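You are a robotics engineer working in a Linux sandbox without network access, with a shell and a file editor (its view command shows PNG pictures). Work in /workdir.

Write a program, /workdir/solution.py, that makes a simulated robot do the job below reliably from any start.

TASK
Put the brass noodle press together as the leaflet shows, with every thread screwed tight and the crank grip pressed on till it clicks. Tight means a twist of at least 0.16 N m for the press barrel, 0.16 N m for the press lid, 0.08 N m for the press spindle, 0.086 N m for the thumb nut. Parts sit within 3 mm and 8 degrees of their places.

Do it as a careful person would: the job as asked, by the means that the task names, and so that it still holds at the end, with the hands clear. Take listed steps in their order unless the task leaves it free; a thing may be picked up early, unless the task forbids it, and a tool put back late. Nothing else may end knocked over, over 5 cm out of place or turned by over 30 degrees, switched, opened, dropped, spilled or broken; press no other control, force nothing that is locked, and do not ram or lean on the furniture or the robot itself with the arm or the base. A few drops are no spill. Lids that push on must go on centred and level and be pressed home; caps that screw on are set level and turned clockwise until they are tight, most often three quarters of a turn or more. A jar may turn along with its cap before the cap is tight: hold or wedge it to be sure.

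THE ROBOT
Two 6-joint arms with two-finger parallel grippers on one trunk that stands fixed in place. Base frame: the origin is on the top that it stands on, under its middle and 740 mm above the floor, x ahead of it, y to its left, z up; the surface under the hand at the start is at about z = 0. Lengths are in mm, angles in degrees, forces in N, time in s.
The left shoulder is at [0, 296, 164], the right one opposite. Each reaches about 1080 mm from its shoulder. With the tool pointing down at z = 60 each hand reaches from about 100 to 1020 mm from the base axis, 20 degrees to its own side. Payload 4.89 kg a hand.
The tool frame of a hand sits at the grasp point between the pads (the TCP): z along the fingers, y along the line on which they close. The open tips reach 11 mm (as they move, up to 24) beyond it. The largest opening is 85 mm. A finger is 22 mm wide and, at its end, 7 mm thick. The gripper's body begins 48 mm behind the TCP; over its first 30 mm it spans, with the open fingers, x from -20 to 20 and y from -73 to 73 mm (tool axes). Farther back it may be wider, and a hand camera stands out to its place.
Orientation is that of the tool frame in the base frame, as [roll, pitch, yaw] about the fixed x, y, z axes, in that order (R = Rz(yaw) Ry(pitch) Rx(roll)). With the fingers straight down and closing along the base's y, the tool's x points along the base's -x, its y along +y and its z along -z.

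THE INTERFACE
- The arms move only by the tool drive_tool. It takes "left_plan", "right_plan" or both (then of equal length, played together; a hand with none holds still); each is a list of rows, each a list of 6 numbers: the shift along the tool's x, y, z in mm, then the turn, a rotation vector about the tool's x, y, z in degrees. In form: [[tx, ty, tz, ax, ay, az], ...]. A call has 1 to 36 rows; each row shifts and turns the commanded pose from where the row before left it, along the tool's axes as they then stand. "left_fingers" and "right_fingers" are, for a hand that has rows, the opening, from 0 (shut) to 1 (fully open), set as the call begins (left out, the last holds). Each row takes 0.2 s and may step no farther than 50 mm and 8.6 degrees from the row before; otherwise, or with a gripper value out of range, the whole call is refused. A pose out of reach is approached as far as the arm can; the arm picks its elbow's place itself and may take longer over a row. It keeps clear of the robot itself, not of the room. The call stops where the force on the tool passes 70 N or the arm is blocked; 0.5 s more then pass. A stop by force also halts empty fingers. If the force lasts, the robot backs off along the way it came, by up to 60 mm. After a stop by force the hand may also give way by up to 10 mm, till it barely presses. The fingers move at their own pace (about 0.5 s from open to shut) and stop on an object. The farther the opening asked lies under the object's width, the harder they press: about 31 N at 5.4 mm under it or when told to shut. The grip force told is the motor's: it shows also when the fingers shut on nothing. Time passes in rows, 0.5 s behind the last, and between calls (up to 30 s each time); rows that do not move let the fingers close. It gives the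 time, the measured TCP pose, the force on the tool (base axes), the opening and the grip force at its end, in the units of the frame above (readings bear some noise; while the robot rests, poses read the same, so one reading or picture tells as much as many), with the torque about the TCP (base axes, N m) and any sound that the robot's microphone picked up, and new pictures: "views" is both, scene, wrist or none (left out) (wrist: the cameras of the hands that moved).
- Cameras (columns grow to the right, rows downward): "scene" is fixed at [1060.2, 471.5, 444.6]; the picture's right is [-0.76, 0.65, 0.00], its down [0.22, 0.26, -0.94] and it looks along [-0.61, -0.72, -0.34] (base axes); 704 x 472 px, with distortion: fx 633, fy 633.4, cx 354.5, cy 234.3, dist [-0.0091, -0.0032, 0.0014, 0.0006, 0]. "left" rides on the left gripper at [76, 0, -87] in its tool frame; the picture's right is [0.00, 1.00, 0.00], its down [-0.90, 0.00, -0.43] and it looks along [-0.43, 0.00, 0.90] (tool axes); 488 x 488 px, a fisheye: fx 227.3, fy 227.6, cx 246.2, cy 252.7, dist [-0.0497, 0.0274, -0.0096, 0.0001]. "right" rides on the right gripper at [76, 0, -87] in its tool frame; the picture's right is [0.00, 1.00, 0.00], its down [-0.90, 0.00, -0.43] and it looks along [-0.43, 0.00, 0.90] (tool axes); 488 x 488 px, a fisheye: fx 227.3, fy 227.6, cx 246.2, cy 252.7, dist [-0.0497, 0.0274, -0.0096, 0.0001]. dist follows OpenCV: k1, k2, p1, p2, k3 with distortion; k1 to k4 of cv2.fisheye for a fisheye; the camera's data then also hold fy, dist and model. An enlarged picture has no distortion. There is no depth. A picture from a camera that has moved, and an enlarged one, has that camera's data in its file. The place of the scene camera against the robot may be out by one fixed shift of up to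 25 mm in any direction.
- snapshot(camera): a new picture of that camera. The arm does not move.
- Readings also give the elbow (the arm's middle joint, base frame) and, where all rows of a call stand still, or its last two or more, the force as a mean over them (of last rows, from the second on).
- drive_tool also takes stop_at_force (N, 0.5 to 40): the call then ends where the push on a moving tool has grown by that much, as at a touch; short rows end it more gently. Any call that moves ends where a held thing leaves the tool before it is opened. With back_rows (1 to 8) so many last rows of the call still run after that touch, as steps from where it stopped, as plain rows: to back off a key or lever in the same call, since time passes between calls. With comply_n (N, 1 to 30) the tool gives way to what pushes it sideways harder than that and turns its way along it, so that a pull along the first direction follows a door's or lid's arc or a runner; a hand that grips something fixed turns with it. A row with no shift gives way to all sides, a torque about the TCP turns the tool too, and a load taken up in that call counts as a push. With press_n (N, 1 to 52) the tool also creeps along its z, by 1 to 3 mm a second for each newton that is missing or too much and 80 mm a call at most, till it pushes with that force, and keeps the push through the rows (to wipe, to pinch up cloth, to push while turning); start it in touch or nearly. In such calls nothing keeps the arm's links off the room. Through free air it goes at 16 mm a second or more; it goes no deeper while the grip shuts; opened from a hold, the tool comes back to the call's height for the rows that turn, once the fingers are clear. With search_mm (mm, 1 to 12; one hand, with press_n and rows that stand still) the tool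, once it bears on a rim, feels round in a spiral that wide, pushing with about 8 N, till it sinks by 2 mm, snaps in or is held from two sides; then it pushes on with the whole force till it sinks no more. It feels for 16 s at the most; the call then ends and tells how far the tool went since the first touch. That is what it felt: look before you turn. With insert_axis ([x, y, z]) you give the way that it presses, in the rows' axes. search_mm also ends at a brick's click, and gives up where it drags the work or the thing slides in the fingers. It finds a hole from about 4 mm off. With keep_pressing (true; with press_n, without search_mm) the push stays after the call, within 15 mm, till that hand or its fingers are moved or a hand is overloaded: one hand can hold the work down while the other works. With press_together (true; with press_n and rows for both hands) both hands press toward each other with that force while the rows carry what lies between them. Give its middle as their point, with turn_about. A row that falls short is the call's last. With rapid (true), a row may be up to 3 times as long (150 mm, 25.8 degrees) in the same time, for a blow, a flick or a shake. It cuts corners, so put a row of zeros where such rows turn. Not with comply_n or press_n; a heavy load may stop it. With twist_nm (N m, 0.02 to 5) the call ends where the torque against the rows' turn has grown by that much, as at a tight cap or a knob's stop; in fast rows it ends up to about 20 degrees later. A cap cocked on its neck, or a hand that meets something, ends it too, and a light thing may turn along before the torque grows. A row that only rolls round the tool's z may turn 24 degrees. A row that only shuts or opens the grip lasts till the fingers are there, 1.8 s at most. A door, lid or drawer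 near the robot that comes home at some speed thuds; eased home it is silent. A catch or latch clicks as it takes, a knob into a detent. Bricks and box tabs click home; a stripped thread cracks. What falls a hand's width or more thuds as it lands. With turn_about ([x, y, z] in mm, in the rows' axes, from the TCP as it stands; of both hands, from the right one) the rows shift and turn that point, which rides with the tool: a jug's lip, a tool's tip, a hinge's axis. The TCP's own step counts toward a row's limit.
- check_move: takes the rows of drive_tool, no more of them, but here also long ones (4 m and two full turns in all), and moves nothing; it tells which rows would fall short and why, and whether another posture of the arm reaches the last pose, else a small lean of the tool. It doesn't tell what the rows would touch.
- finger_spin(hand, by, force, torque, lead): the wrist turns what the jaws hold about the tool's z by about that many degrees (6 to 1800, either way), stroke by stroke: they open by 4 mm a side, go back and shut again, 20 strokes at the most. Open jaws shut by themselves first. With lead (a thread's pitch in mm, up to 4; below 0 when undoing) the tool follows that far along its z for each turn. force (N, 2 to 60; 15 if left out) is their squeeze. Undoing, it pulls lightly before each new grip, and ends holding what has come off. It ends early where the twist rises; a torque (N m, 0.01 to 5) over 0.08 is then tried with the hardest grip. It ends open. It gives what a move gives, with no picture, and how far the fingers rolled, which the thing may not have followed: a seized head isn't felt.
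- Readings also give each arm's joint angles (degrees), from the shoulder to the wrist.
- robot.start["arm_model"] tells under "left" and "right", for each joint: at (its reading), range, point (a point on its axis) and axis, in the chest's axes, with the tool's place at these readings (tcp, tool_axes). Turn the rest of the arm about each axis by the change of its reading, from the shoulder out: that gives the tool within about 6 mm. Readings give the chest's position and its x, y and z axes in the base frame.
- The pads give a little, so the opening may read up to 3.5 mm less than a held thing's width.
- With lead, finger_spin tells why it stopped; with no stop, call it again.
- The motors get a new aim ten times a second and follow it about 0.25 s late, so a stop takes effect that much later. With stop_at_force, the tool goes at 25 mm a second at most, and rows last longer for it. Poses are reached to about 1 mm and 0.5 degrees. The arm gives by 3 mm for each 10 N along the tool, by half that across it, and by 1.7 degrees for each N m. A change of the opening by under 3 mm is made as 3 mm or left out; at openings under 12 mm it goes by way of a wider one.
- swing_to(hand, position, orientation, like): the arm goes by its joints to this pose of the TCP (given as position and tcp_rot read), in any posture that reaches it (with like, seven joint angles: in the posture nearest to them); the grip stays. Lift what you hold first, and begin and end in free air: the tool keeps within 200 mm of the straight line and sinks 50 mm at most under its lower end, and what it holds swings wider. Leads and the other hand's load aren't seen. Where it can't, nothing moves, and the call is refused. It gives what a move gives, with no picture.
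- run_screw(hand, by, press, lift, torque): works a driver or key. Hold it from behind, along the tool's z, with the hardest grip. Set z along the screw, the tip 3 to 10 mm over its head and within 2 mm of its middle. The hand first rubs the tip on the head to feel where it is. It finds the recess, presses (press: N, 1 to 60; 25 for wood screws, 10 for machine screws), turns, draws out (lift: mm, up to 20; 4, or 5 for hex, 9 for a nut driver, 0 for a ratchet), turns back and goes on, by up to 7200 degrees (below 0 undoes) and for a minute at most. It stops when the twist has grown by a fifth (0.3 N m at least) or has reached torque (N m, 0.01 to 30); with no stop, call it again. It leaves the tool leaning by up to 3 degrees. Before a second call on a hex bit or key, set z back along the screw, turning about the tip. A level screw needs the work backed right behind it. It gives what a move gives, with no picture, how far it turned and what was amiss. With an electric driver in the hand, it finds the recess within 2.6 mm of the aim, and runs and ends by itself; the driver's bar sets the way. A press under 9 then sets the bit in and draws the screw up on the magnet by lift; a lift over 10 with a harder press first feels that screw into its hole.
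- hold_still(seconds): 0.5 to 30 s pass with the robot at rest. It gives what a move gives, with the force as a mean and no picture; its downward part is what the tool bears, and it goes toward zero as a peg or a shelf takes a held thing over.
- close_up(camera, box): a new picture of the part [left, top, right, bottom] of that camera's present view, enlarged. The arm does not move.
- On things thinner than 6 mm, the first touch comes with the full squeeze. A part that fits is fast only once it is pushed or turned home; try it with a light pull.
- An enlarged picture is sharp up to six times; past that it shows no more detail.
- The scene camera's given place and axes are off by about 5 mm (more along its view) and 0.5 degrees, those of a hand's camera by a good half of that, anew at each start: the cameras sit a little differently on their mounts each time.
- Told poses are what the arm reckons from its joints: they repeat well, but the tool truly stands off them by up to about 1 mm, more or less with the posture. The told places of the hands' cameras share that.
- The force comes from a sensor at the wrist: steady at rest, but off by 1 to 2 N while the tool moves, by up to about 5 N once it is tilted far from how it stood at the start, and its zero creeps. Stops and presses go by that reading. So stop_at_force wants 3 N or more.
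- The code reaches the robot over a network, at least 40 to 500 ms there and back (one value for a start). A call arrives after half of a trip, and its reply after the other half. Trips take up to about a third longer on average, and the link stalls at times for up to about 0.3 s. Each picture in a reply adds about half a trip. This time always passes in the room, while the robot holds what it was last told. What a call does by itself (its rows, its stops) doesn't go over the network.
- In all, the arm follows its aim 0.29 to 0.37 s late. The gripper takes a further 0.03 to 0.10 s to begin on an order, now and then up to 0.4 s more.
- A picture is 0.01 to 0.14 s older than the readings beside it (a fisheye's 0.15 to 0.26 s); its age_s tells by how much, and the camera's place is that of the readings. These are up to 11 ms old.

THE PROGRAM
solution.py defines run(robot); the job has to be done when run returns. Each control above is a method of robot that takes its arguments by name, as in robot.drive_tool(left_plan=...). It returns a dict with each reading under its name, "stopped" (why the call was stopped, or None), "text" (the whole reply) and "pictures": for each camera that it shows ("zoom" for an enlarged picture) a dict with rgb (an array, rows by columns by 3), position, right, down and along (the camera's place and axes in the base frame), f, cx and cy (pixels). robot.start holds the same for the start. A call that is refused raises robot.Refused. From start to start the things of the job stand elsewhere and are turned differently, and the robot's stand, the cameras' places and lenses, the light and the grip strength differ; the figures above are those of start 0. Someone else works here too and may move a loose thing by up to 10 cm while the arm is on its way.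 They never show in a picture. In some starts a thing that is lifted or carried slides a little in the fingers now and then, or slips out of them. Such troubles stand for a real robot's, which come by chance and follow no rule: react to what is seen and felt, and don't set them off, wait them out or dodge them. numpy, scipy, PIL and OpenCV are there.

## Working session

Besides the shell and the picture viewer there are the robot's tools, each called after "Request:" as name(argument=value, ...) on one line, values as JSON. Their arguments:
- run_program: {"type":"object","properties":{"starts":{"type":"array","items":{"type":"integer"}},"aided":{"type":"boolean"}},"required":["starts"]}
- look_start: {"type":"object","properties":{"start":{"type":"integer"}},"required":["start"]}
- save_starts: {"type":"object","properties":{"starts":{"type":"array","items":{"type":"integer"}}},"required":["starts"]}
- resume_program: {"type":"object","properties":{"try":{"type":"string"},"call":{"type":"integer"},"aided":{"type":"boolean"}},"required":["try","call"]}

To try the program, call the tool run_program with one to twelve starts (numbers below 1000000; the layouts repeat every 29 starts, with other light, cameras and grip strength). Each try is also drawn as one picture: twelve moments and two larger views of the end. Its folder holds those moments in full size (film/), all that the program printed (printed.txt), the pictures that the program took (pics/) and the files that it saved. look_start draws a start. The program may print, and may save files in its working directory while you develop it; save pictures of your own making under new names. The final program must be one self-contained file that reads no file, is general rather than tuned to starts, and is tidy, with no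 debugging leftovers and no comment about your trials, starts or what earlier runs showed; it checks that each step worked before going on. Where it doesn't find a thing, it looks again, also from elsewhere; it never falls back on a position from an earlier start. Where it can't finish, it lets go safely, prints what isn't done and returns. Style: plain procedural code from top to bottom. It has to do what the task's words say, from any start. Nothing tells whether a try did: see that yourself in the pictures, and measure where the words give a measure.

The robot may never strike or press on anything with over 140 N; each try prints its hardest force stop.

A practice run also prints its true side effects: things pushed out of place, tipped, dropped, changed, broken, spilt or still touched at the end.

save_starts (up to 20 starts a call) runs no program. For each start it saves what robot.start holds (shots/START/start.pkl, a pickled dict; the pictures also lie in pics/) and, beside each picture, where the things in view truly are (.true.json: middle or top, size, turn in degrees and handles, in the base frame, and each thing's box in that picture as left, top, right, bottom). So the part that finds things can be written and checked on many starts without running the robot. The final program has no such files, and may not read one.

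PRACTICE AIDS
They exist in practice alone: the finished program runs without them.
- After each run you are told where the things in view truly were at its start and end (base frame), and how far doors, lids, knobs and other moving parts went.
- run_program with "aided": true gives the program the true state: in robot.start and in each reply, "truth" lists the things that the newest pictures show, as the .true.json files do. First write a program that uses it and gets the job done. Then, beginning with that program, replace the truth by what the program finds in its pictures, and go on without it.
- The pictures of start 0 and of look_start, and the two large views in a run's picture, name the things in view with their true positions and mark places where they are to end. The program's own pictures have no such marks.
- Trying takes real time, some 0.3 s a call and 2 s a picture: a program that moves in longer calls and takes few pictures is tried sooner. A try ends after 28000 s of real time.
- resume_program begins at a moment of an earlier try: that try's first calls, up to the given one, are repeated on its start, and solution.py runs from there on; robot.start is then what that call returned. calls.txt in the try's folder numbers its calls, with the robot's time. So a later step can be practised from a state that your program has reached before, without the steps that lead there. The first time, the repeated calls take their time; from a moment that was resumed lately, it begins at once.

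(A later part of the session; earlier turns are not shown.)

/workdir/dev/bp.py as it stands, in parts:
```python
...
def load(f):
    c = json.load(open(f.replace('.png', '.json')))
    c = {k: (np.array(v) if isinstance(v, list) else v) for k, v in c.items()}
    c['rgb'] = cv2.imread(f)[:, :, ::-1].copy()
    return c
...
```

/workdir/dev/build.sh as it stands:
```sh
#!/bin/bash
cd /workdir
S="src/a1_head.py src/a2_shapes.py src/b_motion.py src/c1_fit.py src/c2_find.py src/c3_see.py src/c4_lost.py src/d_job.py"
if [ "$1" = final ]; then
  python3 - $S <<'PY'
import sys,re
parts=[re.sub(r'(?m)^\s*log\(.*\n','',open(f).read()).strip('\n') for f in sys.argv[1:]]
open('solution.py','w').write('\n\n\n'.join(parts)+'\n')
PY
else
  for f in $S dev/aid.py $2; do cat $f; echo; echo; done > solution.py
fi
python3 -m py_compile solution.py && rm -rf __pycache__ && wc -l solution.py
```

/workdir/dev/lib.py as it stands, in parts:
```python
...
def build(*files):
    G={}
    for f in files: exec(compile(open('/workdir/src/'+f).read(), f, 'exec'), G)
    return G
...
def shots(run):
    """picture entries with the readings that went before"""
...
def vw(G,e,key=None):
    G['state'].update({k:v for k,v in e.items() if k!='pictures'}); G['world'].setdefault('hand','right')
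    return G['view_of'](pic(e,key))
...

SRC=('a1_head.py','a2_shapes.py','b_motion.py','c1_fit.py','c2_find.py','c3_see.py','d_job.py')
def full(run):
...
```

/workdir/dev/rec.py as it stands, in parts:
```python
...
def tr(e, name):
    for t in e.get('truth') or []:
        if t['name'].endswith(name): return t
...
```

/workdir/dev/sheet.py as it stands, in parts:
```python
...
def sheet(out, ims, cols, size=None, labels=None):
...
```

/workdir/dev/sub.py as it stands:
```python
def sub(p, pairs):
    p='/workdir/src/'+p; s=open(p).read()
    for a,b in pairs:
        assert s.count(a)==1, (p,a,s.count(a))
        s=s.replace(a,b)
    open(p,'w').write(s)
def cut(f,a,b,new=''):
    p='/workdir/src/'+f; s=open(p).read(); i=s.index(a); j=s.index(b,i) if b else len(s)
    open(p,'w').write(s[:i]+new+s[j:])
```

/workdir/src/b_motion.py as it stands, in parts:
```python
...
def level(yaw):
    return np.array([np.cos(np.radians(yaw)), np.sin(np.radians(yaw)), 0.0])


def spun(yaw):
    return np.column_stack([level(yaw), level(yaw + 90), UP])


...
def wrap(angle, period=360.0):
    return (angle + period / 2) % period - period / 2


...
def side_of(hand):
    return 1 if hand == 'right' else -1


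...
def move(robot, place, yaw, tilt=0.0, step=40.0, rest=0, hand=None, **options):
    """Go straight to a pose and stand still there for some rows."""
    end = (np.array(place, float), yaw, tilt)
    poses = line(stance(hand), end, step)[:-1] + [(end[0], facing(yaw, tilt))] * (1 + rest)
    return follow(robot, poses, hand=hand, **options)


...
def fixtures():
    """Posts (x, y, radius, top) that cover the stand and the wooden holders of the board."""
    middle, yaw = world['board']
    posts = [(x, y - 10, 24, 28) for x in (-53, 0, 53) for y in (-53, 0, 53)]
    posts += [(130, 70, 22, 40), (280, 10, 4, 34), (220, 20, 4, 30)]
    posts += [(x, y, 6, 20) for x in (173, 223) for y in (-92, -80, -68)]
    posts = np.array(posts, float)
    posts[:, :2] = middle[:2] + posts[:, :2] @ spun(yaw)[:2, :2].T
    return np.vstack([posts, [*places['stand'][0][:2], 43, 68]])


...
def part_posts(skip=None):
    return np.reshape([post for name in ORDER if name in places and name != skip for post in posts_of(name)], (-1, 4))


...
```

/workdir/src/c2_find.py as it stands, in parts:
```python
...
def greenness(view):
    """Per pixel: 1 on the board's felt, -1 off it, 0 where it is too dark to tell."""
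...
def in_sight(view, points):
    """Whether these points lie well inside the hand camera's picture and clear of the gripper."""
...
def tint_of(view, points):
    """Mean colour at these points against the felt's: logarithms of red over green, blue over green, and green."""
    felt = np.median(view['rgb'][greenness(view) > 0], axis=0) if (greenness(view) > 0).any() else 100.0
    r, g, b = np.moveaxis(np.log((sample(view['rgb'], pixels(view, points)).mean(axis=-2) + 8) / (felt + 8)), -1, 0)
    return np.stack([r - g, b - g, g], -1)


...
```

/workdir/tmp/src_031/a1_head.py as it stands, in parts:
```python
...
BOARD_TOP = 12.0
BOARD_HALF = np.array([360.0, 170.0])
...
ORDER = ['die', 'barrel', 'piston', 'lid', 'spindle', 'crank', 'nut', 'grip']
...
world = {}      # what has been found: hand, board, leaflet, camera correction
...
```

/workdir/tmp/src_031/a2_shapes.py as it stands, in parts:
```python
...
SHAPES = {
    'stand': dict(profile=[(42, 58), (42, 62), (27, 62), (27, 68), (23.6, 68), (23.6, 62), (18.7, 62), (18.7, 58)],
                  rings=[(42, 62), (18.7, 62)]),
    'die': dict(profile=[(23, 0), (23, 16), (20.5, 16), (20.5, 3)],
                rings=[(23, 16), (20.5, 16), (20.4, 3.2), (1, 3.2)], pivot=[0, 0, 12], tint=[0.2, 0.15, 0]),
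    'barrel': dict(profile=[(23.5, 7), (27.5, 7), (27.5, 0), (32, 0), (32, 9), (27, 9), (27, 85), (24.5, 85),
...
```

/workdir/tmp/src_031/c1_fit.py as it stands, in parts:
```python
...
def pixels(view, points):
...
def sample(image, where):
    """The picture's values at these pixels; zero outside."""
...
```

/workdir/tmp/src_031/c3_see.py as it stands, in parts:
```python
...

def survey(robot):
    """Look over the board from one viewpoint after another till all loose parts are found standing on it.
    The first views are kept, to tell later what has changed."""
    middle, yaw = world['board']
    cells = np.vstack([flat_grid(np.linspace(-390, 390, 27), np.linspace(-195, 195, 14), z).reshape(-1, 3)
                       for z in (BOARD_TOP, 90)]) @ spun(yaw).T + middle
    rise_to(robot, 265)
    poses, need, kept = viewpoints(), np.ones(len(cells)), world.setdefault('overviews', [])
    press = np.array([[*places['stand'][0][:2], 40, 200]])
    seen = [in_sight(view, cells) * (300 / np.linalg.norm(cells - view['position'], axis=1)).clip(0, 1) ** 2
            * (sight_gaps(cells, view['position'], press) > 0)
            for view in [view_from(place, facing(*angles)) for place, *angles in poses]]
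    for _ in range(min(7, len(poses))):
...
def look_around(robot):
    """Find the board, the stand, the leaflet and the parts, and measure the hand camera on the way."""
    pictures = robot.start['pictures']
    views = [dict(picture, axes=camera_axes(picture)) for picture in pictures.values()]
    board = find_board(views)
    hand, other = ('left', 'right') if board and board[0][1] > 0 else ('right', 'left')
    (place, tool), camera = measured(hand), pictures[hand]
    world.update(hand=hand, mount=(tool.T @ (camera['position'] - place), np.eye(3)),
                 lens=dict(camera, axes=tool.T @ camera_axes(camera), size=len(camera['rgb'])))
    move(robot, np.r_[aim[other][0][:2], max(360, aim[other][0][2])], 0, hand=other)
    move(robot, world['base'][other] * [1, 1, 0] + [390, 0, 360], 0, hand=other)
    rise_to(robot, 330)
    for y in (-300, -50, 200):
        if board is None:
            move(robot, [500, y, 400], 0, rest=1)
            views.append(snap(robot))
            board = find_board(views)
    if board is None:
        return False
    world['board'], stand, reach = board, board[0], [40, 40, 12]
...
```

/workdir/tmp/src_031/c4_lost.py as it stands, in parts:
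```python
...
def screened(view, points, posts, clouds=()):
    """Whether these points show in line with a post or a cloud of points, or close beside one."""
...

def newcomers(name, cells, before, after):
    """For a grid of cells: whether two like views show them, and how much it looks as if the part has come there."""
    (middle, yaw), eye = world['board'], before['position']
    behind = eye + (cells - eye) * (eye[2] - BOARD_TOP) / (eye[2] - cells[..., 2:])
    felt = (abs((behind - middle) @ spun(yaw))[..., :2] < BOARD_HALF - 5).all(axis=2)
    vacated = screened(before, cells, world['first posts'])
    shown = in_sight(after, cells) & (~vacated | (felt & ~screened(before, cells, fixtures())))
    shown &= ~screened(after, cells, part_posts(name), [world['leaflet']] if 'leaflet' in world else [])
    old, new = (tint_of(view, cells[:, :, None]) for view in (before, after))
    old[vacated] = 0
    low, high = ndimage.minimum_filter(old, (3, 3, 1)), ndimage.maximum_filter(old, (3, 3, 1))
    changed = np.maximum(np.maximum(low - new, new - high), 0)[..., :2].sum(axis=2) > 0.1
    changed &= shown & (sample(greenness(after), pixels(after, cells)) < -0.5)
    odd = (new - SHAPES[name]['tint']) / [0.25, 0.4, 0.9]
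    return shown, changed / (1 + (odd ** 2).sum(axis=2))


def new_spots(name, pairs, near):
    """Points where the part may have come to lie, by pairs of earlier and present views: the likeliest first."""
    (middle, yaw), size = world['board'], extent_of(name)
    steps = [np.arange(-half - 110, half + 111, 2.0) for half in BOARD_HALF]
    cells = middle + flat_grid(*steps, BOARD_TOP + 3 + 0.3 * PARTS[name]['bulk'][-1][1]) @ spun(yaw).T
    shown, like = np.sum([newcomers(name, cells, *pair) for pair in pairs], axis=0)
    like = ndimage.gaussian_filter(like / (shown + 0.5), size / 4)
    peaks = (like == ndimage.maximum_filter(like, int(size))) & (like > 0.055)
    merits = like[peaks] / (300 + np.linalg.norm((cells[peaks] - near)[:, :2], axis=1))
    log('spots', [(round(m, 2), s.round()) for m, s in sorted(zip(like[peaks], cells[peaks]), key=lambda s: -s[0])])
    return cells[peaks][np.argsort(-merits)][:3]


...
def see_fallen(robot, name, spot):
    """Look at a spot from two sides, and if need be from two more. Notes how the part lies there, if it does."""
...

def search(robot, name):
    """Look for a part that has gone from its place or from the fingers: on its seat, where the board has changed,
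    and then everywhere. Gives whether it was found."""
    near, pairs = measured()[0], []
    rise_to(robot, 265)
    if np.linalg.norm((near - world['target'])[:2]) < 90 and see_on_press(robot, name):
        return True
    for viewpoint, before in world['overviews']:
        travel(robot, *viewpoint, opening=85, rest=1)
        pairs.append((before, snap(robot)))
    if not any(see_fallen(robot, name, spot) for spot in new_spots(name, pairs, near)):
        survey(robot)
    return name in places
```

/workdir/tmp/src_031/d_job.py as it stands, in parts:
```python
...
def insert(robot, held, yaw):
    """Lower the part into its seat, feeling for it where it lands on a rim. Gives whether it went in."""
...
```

View /workdir/tmp/s.png

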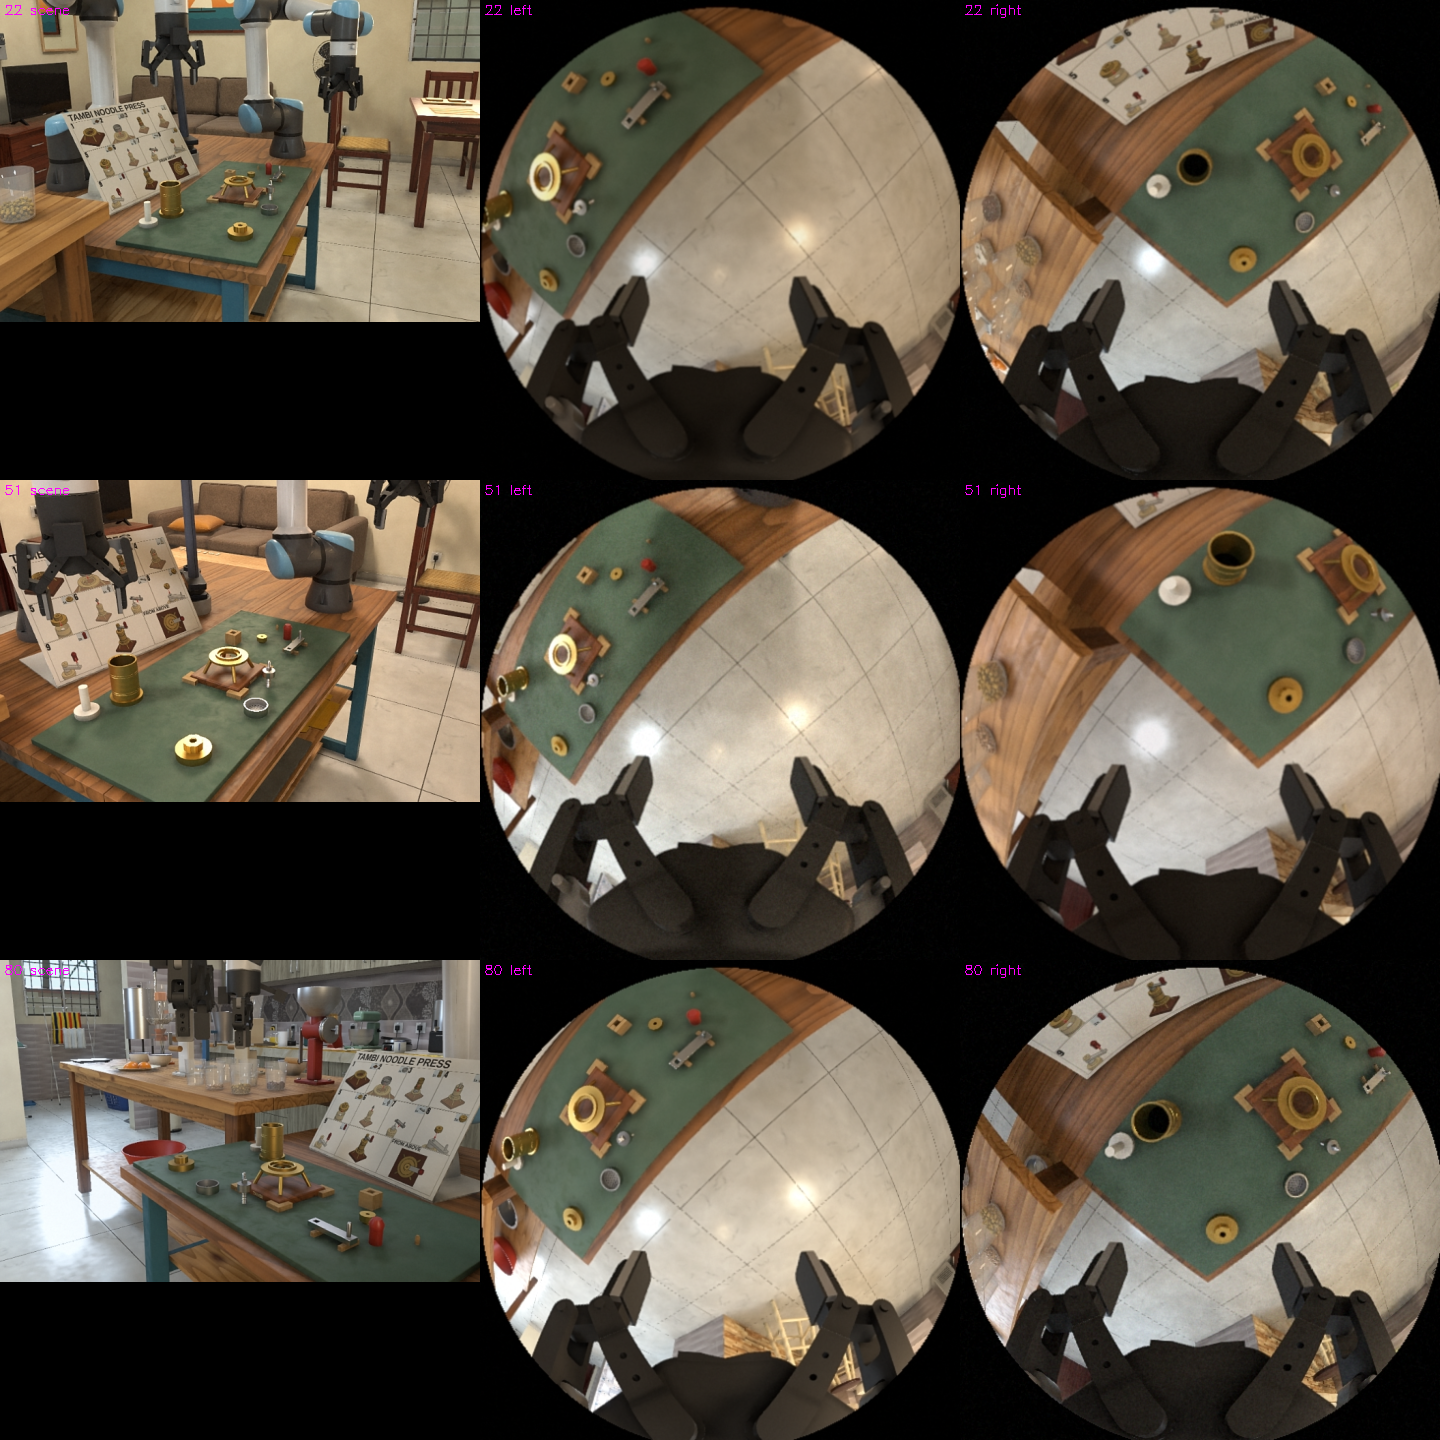

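```bash
cd /workdir && cat > tmp/t9.py <<'E'
import sys; sys.path.insert(0,'/workdir/dev')
from lib import *
seen={}
for run in ['029_start32','031_start17','031_start19','029_start41']:
    for e in load('/workdir/runs/'+run):
        for t in e.get('truth') or []:
            if 'press' not in t['name'] and t['name'] not in('noodle die','thumb nut','crank grip'): seen.setdefault((run,t['name']),{k:v for k,v in t.items() if k in('centre','size','foot_top_z','yaw')})
for k,v in seen.items():
    if 'cup' not in k[1]: print(k,v)
G=build('a1_head.py','a2_shapes.py','b_motion.py','c1_fit.py')
from scipy import optimize
for s,px,b in((22,(1102-960,240),((435,-4),135)),(80,(1063-960,1207-960),((435,-4),135)),(51,(1100-960,668-480),((435,-4),135))):
    c=pickle.load(open(f'/workdir/shots/{s}/start.pkl','rb'))['pictures']['right']; v=dict(c,axes=G['camera_axes'](c))
    r=optimize.least_squares(lambda p:G['pixels'](v,np.r_[p,120])-np.array(px)*488/480,[550,-400])
    print(s,r.x.round(),((r.x-b[0])@G['spun'](b[1])[:2,:2]).round())
E
python3 tmp/t9.py; cat dev/mock.py | head -40; cat dev/t_spots3.py | head -50
```

```text
('029_start32', 'canoe rudder') {'centre': [550.0, -70.0, -204.0], 'size': [42.0, 12.0, 71.0], 'yaw': -180.0, 'foot_top_z': [-240.0, -169.0]}
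('029_start32', 'mast block') {'centre': [545.0, -5.0, -234.0], 'size': [48.0, 32.0, 18.0], 'yaw': -180.0, 'foot_top_z': [-243.0, -225.0]}
('029_start32', 'louvre frame') {'centre': [325.0, -300.0, -347.0], 'size': [392.0, 244.0, 112.0], 'yaw': -180.0, 'foot_top_z': [-403.0, -291.0]}
('029_start32', 'canoe work board') {'centre': [275.0, 60.0, -189.0], 'size': [720.0, 340.0, 132.0], 'yaw': 180.0, 'foot_top_z': [-255.0, -123.0]}
('029_start32', 'cross boom') {'centre': [580.0, 130.0, -231.0], 'size': [188.0, 14.0, 9.0], 'yaw': -90.0, 'foot_top_z': [-236.0, -227.0]}
('031_start17', 'canoe rudder') {'centre': [550.0, -70.0, -204.0], 'size': [42.0, 12.0, 71.0], 'yaw': 180.0, 'foot_top_z': [-240.0, -169.0]}
('031_start17', 'mast block') {'centre': [545.0, -5.0, -234.0], 'size': [48.0, 32.0, 18.0], 'yaw': 180.0, 'foot_top_z': [-243.0, -225.0]}
('031_start17', 'canoe work board') {'centre': [275.0, 60.0, -189.0], 'size': [720.0, 340.0, 132.0], 'yaw': 180.0, 'foot_top_z': [-255.0, -123.0]}
('031_start17', 'cross boom') {'centre': [530.0, 130.0, -231.0], 'size': [188.0, 14.0, 9.0], 'yaw': -90.0, 'foot_top_z': [-236.0, -227.0]}
('031_start17', 'spray bowl') {'centre': [510.0, 100.0, -367.0], 'size': [112.0, 112.0, 72.0], 'yaw': 180.0, 'foot_top_z': [-403.0, -331.0]}
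('031_start17', 'pot support') {'centre': [520.0, 390.0, -231.0], 'size': [176.0, 173.0, 23.0], 'yaw': 180.0, 'foot_top_z': [-243.0, -220.0]}
('031_start19', 'canoe rudder') {'centre': [550.0, -70.0, -204.0], 'size': [42.0, 12.0, 71.0], 'yaw': -180.0, 'foot_top_z': [-240.0, -169.0]}
('031_start19', 'mast block') {'centre': [545.0, -5.0, -234.0], 'size': [48.0, 32.0, 18.0], 'yaw': -180.0, 'foot_top_z': [-243.0, -225.0]}
('031_start19', 'cross boom') {'centre': [580.0, 130.0, -231.0], 'size': [188.0, 14.0, 9.0], 'yaw': -90.0, 'foot_top_z': [-236.0, -227.0]}
('031_start19', 'spray bowl') {'centre': [510.0, 100.0, -367.0], 'size': [112.0, 112.0, 72.0], 'yaw': 180.0, 'foot_top_z': [-403.0, -331.0]}
('031_start19', 'canoe work board') {'centre': [275.0, 60.0, -189.0], 'size': [720.0, 340.0, 132.0], 'yaw': 180.0, 'foot_top_z': [-255.0, -123.0]}
('031_start19', 'pot support') {'centre': [520.0, 390.0, -231.0], 'size': [176.0, 173.0, 23.0], 'yaw': -180.0, 'foot_top_z': [-243.0, -220.0]}
('029_start41', 'lever grip') {'centre': [661.0, -187.0, -383.0], 'size': [20.0, 20.0, 40.0], 'yaw': -135.0, 'foot_top_z': [-403.0, -363.0]}
22 [ 586. -377.] [-371.  157.]
80 [ 587. -361.] [-360.  145.]
51 [ 616. -362.] [-381.  125.]
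import sys, os, pickle, importlib.util, numpy as np, copy
sys.path.insert(0, '/workdir/dev')
from layouts import things
from scipy.spatial.transform import Rotation as Rot
class Mock:
    class Refused(Exception): pass
    def __init__(s, n, M):
        s.M = M; st = pickle.load(open(f'/workdir/shots/{n}/start.pkl', 'rb')); s.T = things(n); s.t = 0; s.st = st
        s.pose = {h: [np.array(st[h + '_position'], float), Rot.from_euler('xyz', st[h + '_tcp_rot'], degrees=True).as_matrix()] for h in ('left', 'right')}
        s.w = 85.; s.held = None; s.on = {}; s.tz = 0; s.gap = (99, ''); s.rollmax = 0; s.pics = 0; s.pgap = (99, '')
        s.start = dict(st, truth=copy.deepcopy(list(s.T.values())))
    def g(s, k): return [t for n, t in s.T.items() if n.endswith(k)][0]
    def foot(s, k):
        t = s.g(k); c = np.r_[t['centre'][:2], t['foot_top_z'][0]].astype(float)
        return c - (31.3 * s.M.level(t['yaw']) if k == 'crank' else 0)
    def setfoot(s, k, f, yaw):
        t = s.g(k); h = t['foot_top_z'][1] - t['foot_top_z'][0]; t['yaw'] = yaw
        t['centre'] = list(f + (31.3 * s.M.level(yaw) if k == 'crank' else 0) + [0, 0, h / 2]); t['foot_top_z'] = [f[2], f[2] + h]
    def joints(s, h):
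        p, R = s.pose[h]; side = 1 if h == 'right' else -1
        d = p - 242 * R[:, 2] - [60, -420 * side, 0]; hd = np.degrees(np.arctan2(d[1], d[0]) - side * np.arcsin(134 / np.hypot(d[0], d[1])))
        a = np.cross(R[:, 2], s.M.level(hd + 90)); roll = np.degrees(np.arctan2(np.cross(a, -R[:, 0]) @ R[:, 2], a @ -R[:, 0]))
        return [side * hd, 0, 0, 0, 0, 0, side * roll]
    def reply(s, stopped=None, text='', pictures={}):
        r = dict(stopped=stopped, text=text, t=s.t, pictures=pictures, truth=copy.deepcopy(list(s.T.values())))
        for h, (p, R) in s.pose.items():
            r.update({h + '_position': list(p.round(1)), h + '_tcp_rot': list(Rot.from_matrix(R).as_euler('xyz', degrees=True).round(1)), h + '_width': s.w, h + '_gripper_force': 31 if s.held else 0,
                      h + '_wrist_force': [0, 0, 0], h + '_wrist_torque': [0, 0, s.tz], h + '_joint angles': s.joints(h)})
        return r
    def snapshot(s, camera): s.pics += 1; return s.reply(pictures={camera: s.st['pictures'][camera]})
    def close_up(s, camera, box):
        assert 0 <= min(box) and max(box) <= 488, box
        s.pics += 1; return s.reply(pictures={'zoom': dict(rgb=np.zeros((2, 2, 3), np.uint8))})
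    def drive_tool(s, **k):
        M = s.M; h = 'right' if 'right_plan' in k else 'left'; rows = np.array(k[h + '_plan']); assert 1 <= len(rows) <= 36; s.t += 0.7
        f = k.get(h + '_fingers'); p, R = s.pose[h]
        if f is not None and h == M.world['hand']:
            if f == 0 and not s.held:
                s.w = 0
                for n in M.ORDER:
import sys,time; sys.path.insert(0,'/workdir/dev')
from lib import *
from t_spots2 import pairs
from scipy import spatial
def true_pose(G,t,n):
    c=np.array(t['centre'],float)
    return (np.r_[c[:2]-(31.3*G['level'](t['yaw'])[:2] if n=='crank' else 0),t['foot_top_z'][0]],G['spun'](t['yaw']))
ims=[];labs=[];seen=set()
for run in [r for p in sys.argv[1:] for r in sorted(glob.glob('/workdir/runs/'+p))]:
    S=shots(run); groups=[]
    try: P=list(pairs(run))
    except Exception as ex: print(run,ex); continue
    for G,n,b,e in P:
        if groups and groups[-1][0]==n and all(b is not x for x,_ in groups[-1][1]) and not any(groups[-1][1][-1][1]['i']<s['i']<e['i'] and s['tag'].startswith(('see_taken','see_held')) for s in S) and tr(e,n) and tr(groups[-1][1][0][1],n) and np.linalg.norm(np.subtract(tr(e,n)['centre'],tr(groups[-1][1][0][1],n)['centre']))<4: groups[-1][1].append((b,e))
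        else: groups.append((n,[(b,e)]))
    for n,L in groups:
        G['spatial']=spatial
        if os.path.exists('/workdir/tmp/new_spots.py'): exec(open('/workdir/tmp/new_spots.py').read(),G)
        e=L[-1][1]
        for o in G['ORDER']:
            G['places'].pop(o,None)
            t=next((tr(s,o) for s in S if tr(s,o)),None)
            if t: G['places'][o]=true_pose(G,t,o)
        G['world']['first posts']=G['part_posts']()
        for o in G['ORDER']:
            G['places'].pop(o,None)
            t=next((tr(s,o) for s in reversed(S) if s['i']<=e['i'] and tr(s,o)),None)
            if o!=n and t: G['places'][o]=true_pose(G,t,o)
        t=next((tr(x,n) for _,x in L if tr(x,n)),None) or next((tr(s,n) for s in S if s['i']>e['i'] and tr(s,n)),None)
        out=[]; G['log']=lambda *a: out.append(a[1]); t0=time.time()
        G['new_spots'](n,[(vw(G,b),vw(G,e)) for b,e in L],np.array([565,-160,0]))
        c=np.array(t['centre']) if t else np.full(3,1e4)
        print(run[-11:],n,len(L),t and (c.round(),t['tilt']),'%.0fs'%(time.time()-t0),' '.join('%.2f@%.0f'%(m,np.linalg.norm((s-c)[:2])) for m,s in out[0][:4]),flush=True)
        bad=[(m,sp) for m,sp in out[0][:4] if m>0.16 and np.linalg.norm((sp-c)[:2])>25 and (run,*(sp[:2]//40)) not in seen]
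        for m,sp in bad:
            seen.add((run,*(sp[:2]//40)))
            b,e=max(L,key=lambda be:G['in_sight'](vw(G,be[1]),sp)/np.linalg.norm(vw(G,be[1])['position']-sp))
            for x in (b,e):
                v=vw(G,x); u,w=G['pixels'](v,sp); im=cv2.getRectSubPix(v['rgb'],(70,70),(float(u),float(w))); ims.append(im); labs.append('%s %s %.2f'%(run[-9:].replace('start',''),n,m))
if ims: sheet('/workdir/tmp/s.png',ims[:80],10,160,labs)
```

```bash
cd /workdir && cat > tmp/t9.py <<'E'
import sys; sys.path.insert(0,'/workdir/dev')
from lib import *
G=build('a1_head.py','a2_shapes.py','b_motion.py','c1_fit.py','c2_find.py')
ims=[];labs=[]
for s,b in((22,((435,-4,0),135)),(80,((435,-4,0),135)),(51,((435,-4,0),135)),(23,((506,-74,0),135)),(20,((555,-160,0),90)),(2,((555,-160,0),90))):
    c=pickle.load(open(f'/workdir/shots/{s}/start.pkl','rb'))['pictures']['right']; v=dict(c,axes=G['camera_axes'](c))
    P=G['flat_grid'](np.arange(-600,-200,1.),np.arange(0,400,1.),120)@G['spun'](b[1]).T+b[0]
    im=G['sample'](c['rgb'],G['pixels'](v,P)).copy()
    for k in range(0,400,50):
        im[k,::4]=(0,255,255); im[::4,k]=(0,255,255)
    ims.append(im); labs.append(str(s))
sheet('/workdir/tmp/s.png',ims,3,400,labs)
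E
python3 tmp/t9.py
```

```text
(no output)
```

View /workdir/tmp/s.png

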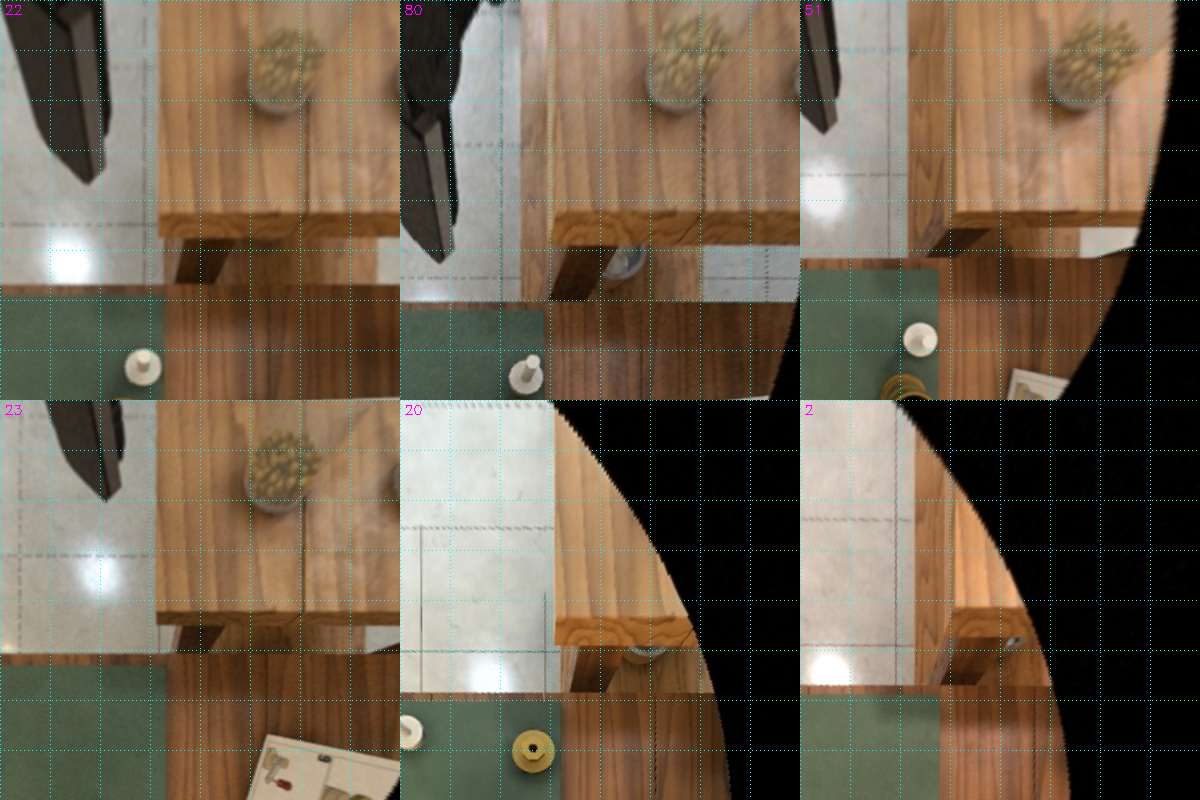

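```bash
cd /workdir && python3 - <<'E'
import sys; sys.path.insert(0,'dev')
from sub import *
sub('b_motion.py',[('''    """Posts (x, y, radius, top) that cover the stand and the wooden holders of the board."""
''','''    """Posts (x, y, radius, top) that cover the stand, the board's wooden holders and the higher table beside it."""
'''),
('''    posts = np.array(posts, float)
''','''    posts += [(-402, 170, 18, 120), (-435, 203, 48, 120), (-510, 278, 122, 120), (-520, 275, 45, 215)]
    posts = np.array(posts, float)
''')])
sub('c3_see.py',[('''    hand, other = ('left', 'right') if board and board[0][1] > 0 else ('right', 'left')
''','''    near_side = board[0] - 320 * level(wrap(board[1] + 90, 180)) if board else np.zeros(3)
    hand, other = ('left', 'right') if near_side[1] > 0 else ('right', 'left')
'''),
('''    move(robot, world['base'][other] * [1, 1, 0] + [390, 0, 360], 0, hand=other)
''','''    move(robot, world['base'][other] * [1, 1, 0] + [330, 134 * side_of(other), 620], 0, hand=other)
'''),
('''    survey(robot)
    world['first posts'] = part_posts()
''','''    survey(robot)
    for name in [name for name in ORDER if name not in places]:
        see_spots(robot, name, [(None, view) for _, view in world['overviews']], stand)
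    world['first posts'] = part_posts()
''')])
cut('c4_lost.py','def newcomers(','def new_spots(','''def changes(cells, before, new):
    """How far the colours of a grid of cells are from those in an earlier view, and where that can be told."""
    (middle, yaw), eye = world['board'], before['position']
    behind = eye + (cells - eye) * (eye[2] - BOARD_TOP) / (eye[2] - cells[..., 2:])
    felt = (abs((behind - middle) @ spun(yaw))[..., :2] < BOARD_HALF - 5).all(axis=2)
    vacated, old = screened(before, cells, world['first posts']), tint_of(before, cells[:, :, None])
    old[vacated] = 0
    low, high = ndimage.minimum_filter(old, (3, 3, 1)), ndimage.maximum_filter(old, (3, 3, 1))
    change = np.maximum(np.maximum(low - new, new - high), 0)[..., :2].sum(axis=2)
    return change, ~vacated | (felt & ~screened(before, cells, fixtures()))


def oddities(cells, view, new):
    """How far the colours of a grid of cells are from the usual ones of their row and of their column, and where
    that can be told."""
    middle, yaw = world['board']
    usual = [ndimage.median_filter(new[..., :2], size) for size in ((91, 1, 1), (1, 91, 1))]
    close = (abs((cells - middle) @ spun(yaw))[..., :2] < BOARD_HALF + 60).all(axis=2)
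    return abs(new[..., :2] - usual).sum(axis=3).min(axis=0) - 0.1, close & ~screened(view, cells, fixtures())


def newcomers(name, cells, before, after):
    """For a grid of cells: whether a view shows them, and how much it looks as if the part has come there.
    The view is held against a like one from before, if one is given."""
    new = tint_of(after, cells[:, :, None])
    change, shown = changes(cells, before, new) if before else oddities(cells, after, new)
    shown &= in_sight(after, cells)
    shown &= ~screened(after, cells, part_posts(name), [world['leaflet']] if 'leaflet' in world else [])
    changed = (change > 0.1) & shown & (sample(greenness(after), pixels(after, cells)) < -0.5)
    odd = (new - SHAPES[name]['tint']) / [0.25, 0.4, 0.9]
    return shown, changed / (1 + (odd ** 2).sum(axis=2))


''')
sub('c4_lost.py',[('''def search(robot, name):
    """Look for a part that has gone from its place or from the fingers: on its seat, where the board has changed,
    and then everywhere. Gives whether it was found."""
''','''def see_spots(robot, name, pairs, near):
    return any(see_fallen(robot, name, spot) for spot in new_spots(name, pairs, near))


def search(robot, name):
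    """Look for a part that has gone from its place or from the fingers: on its seat, where the board has changed,
    then everywhere, and last at whatever else lies about. Gives whether it was found."""
'''),
('''    if not any(see_fallen(robot, name, spot) for spot in new_spots(name, pairs, near)):
        survey(robot)
    return name in places
''','''    if not see_spots(robot, name, pairs, near):
        survey(robot)
    return name in places or see_spots(robot, name, [(None, after) for _, after in pairs], near)
''')])
E
cat > tmp/t10.py <<'E'
import sys,time; sys.path.insert(0,'/workdir/dev')
from lib import *
def true_pose(G,t,n):
    c=np.array(t['centre'],float)
    return (np.r_[c[:2]-(31.3*G['level'](t['yaw'])[:2] if n=='crank' else 0),t['foot_top_z'][0]],G['spun'](t['yaw']))
for run in sys.argv[1:]:
    run='/workdir/runs/'+run; G=full(run); S=shots(run)
    V=[vw(G,e) for e in S if e['tag']=='survey' and e['method']=='snapshot'][:4]
    T={o:next(tr(s,o) for s in S if tr(s,o)) for o in G['ORDER']}
    for o in T: G['places'][o]=true_pose(G,T[o],o)
    res=[]; t0=time.time()
    for n in ('die','barrel','piston','lid','spindle'):
        keep=G['places'].pop(n); out=[]; G['log']=lambda *a: out.append(a[1])
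        G['new_spots'](n,[(None,v) for v in V],G['world']['target']); G['places'][n]=keep
        res.append(n[:3]+' '+' '.join('%.2f@%.0f'%(m,np.linalg.norm((s-T[n]['centre'])[:2])) for m,s in out[0][:3]))
    print(run[-11:],'%.0fs'%((time.time()-t0)/5),' | '.join(res),flush=True)
E
(python3 tmp/t10.py 031_start2 031_start8 031_start19 029_start32 029_start41 029_start64 > tmp/o1.txt & python3 tmp/t10.py 029_start58 029_start62 029_start63 029_start68 029_start71 029_start72 > tmp/o2.txt; wait); cat tmp/o1.txt tmp/o2.txt
```

```text
/031_start2 2s die 0.15@10 0.07@505 0.06@277 | bar 0.26@11 | pis  | lid 0.43@2 0.08@376 0.06@124 | spi 0.10@9
/031_start8 2s die 0.07@173 0.06@286 0.06@336 | bar 0.25@8 0.06@495 | pis 0.39@13 | lid 0.38@11 0.07@75 | spi 0.10@5
031_start19 2s die 0.09@485 0.08@313 0.07@422 | bar 0.18@12 0.06@219 | pis  | lid 0.56@3 0.08@110 0.07@570 | spi 0.07@369
029_start32 2s die 0.08@322 0.08@248 0.06@251 | bar 0.20@9 | pis  | lid 0.56@1 0.07@122 0.06@524 | spi 0.20@10 0.07@105 0.06@126
029_start41 2s die 0.33@15 0.11@278 0.07@319 | bar 0.25@10 | pis 0.06@469 | lid 0.56@4 0.10@366 0.08@349 | spi 0.07@95 0.06@19 0.06@143
029_start64 2s die 0.08@516 0.06@144 | bar 0.19@33 | pis  | lid 0.46@5 0.08@325 0.08@435 | spi 0.19@8 0.06@317
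029_start58 2s die 0.10@335 0.09@9 0.08@244 | bar 0.18@11 | pis 0.07@472 | lid 0.55@3 0.07@509 0.07@95 | spi 0.09@182 0.06@163
029_start62 2s die 0.65@7 0.08@439 0.06@255 | bar 0.11@22 | pis 0.06@40 | lid 0.54@3 0.07@135 0.06@375 | spi 0.06@231
029_start63 2s die 0.70@2 0.14@160 0.07@292 | bar 0.19@16 0.06@347 | pis 0.08@70 | lid 0.59@3 0.13@231 0.08@119 | spi 0.10@465
029_start68 2s die 0.09@11 0.08@518 0.07@639 | bar 0.21@14 0.10@402 | pis 0.55@1 | lid 0.56@5 0.10@244 0.07@397 | spi 0.10@6 0.07@695 0.06@210
029_start71 2s die 0.17@16 0.07@307 0.07@395 | bar 0.07@22 | pis 0.19@6 | lid 0.49@4 0.09@183 0.08@319 | spi 0.11@6
029_start72 2s die 0.20@9 0.10@127 | bar 0.22@13 | pis 0.18@9 | lid 0.55@4 0.08@380 0.06@205 | spi 0.06@254
```

```bash
cd /workdir && python3 - <<'E'
import sys; sys.path.insert(0,'dev')
from sub import *
cut('c4_lost.py','def oddities(','def newcomers(','''def oddities(cells, view, new):
    """How far the colours of a grid of cells are from the usual ones along the nearest border of the board, and
    where that can be told."""
    middle, yaw = world['board']
    over = abs((cells - middle) @ spun(yaw))[..., :2] - BOARD_HALF
    along, across = (ndimage.median_filter(new[..., :2], size) for size in ((91, 1, 1), (1, 91, 1)))
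    change = abs(new[..., :2] - np.where(over[..., 1:] > over[..., :1], along, across)).sum(axis=2)
    return change - 0.06, (over < 60).all(axis=2) & ~screened(view, cells, fixtures())


''')
E
(python3 tmp/t10.py 031_start2 031_start8 031_start19 029_start32 029_start41 029_start64 > tmp/o1.txt & python3 tmp/t10.py 029_start58 029_start62 029_start63 029_start68 029_start71 029_start72 > tmp/o2.txt; wait); cat tmp/o1.txt tmp/o2.txt
```

```text
/031_start2 2s die 0.48@8 0.21@209 0.11@508 | bar 0.28@11 0.09@530 0.06@466 | pis 0.49@6 0.15@342 0.07@271 | lid 0.51@2 0.27@440 0.12@381 | spi 0.28@5 0.20@767 0.09@712
/031_start8 2s die 0.40@2 0.18@419 0.15@399 | bar 0.29@6 0.07@498 0.07@476 | pis 0.59@3 0.21@518 0.19@318 | lid 0.51@7 0.19@85 0.07@641 | spi 0.27@3 0.15@259 0.15@636
031_start19 2s die 0.70@3 0.19@419 0.10@485 | bar 0.19@12 0.10@225 | pis 0.58@5 0.17@309 0.07@583 | lid 0.58@3 0.17@112 0.11@115 | spi 0.21@8 0.21@637 0.09@369
029_start32 2s die 0.60@4 0.24@332 0.11@261 | bar 0.21@9 0.09@314 0.06@312 | pis 0.36@13 0.18@330 0.07@360 | lid 0.57@2 0.25@139 0.12@120 | spi 0.25@10 0.24@673 0.09@599
029_start41 2s die 0.39@14 0.16@304 0.12@320 | bar 0.26@10 0.06@522 | pis 0.58@5 0.15@291 0.07@89 | lid 0.56@4 0.11@346 0.11@349 | spi 0.23@11 0.19@484 0.09@516
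029_start64 2s die 0.42@6 0.21@73 0.10@131 | bar 0.21@23 0.08@289 0.07@335 | pis 0.53@9 0.16@186 0.07@106 | lid 0.46@5 0.22@435 0.12@437 | spi 0.22@322 0.20@8 0.09@308
029_start58 2s die 0.69@4 0.16@332 0.11@333 | bar 0.18@11 0.07@343 0.06@290 | pis 0.55@5 0.12@411 0.07@474 | lid 0.55@3 0.19@145 0.08@511 | spi 0.28@15 0.15@717 0.10@182
029_start62 2s die 0.66@7 0.19@215 0.09@439 | bar 0.13@12 0.08@276 | pis 0.39@13 0.14@314 0.06@474 | lid 0.56@3 0.23@183 0.10@135 | spi 0.20@6 0.18@473 0.07@454
029_start63 2s die 0.70@2 0.19@268 0.15@162 | bar 0.20@14 0.12@403 0.09@356 | pis 0.51@8 0.13@294 0.10@74 | lid 0.59@3 0.24@98 0.14@231 | spi 0.17@570 0.17@9 0.12@467
029_start68 2s die 0.50@3 0.12@108 0.09@144 | bar 0.25@13 0.15@398 | pis 0.57@1 0.16@256 0.08@235 | lid 0.57@5 0.17@266 0.15@234 | spi 0.26@16 0.20@709 0.10@664
029_start71 2s die 0.67@6 0.35@359 0.16@339 | bar 0.21@4 0.06@116 | pis 0.55@5 0.39@145 0.20@536 | lid 0.51@4 0.21@389 0.10@323 | spi 0.37@535 0.25@3 0.13@311
029_start72 2s die 0.63@3 0.24@443 0.10@127 | bar 0.24@13 0.08@341 | pis 0.57@7 0.18@194 | lid 0.55@4 0.28@208 0.09@203 | spi 0.24@508 0.16@7 0.07@491
```

```bash
cd /workdir && dev/build.sh dev
```

```text
1742 solution.py
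```

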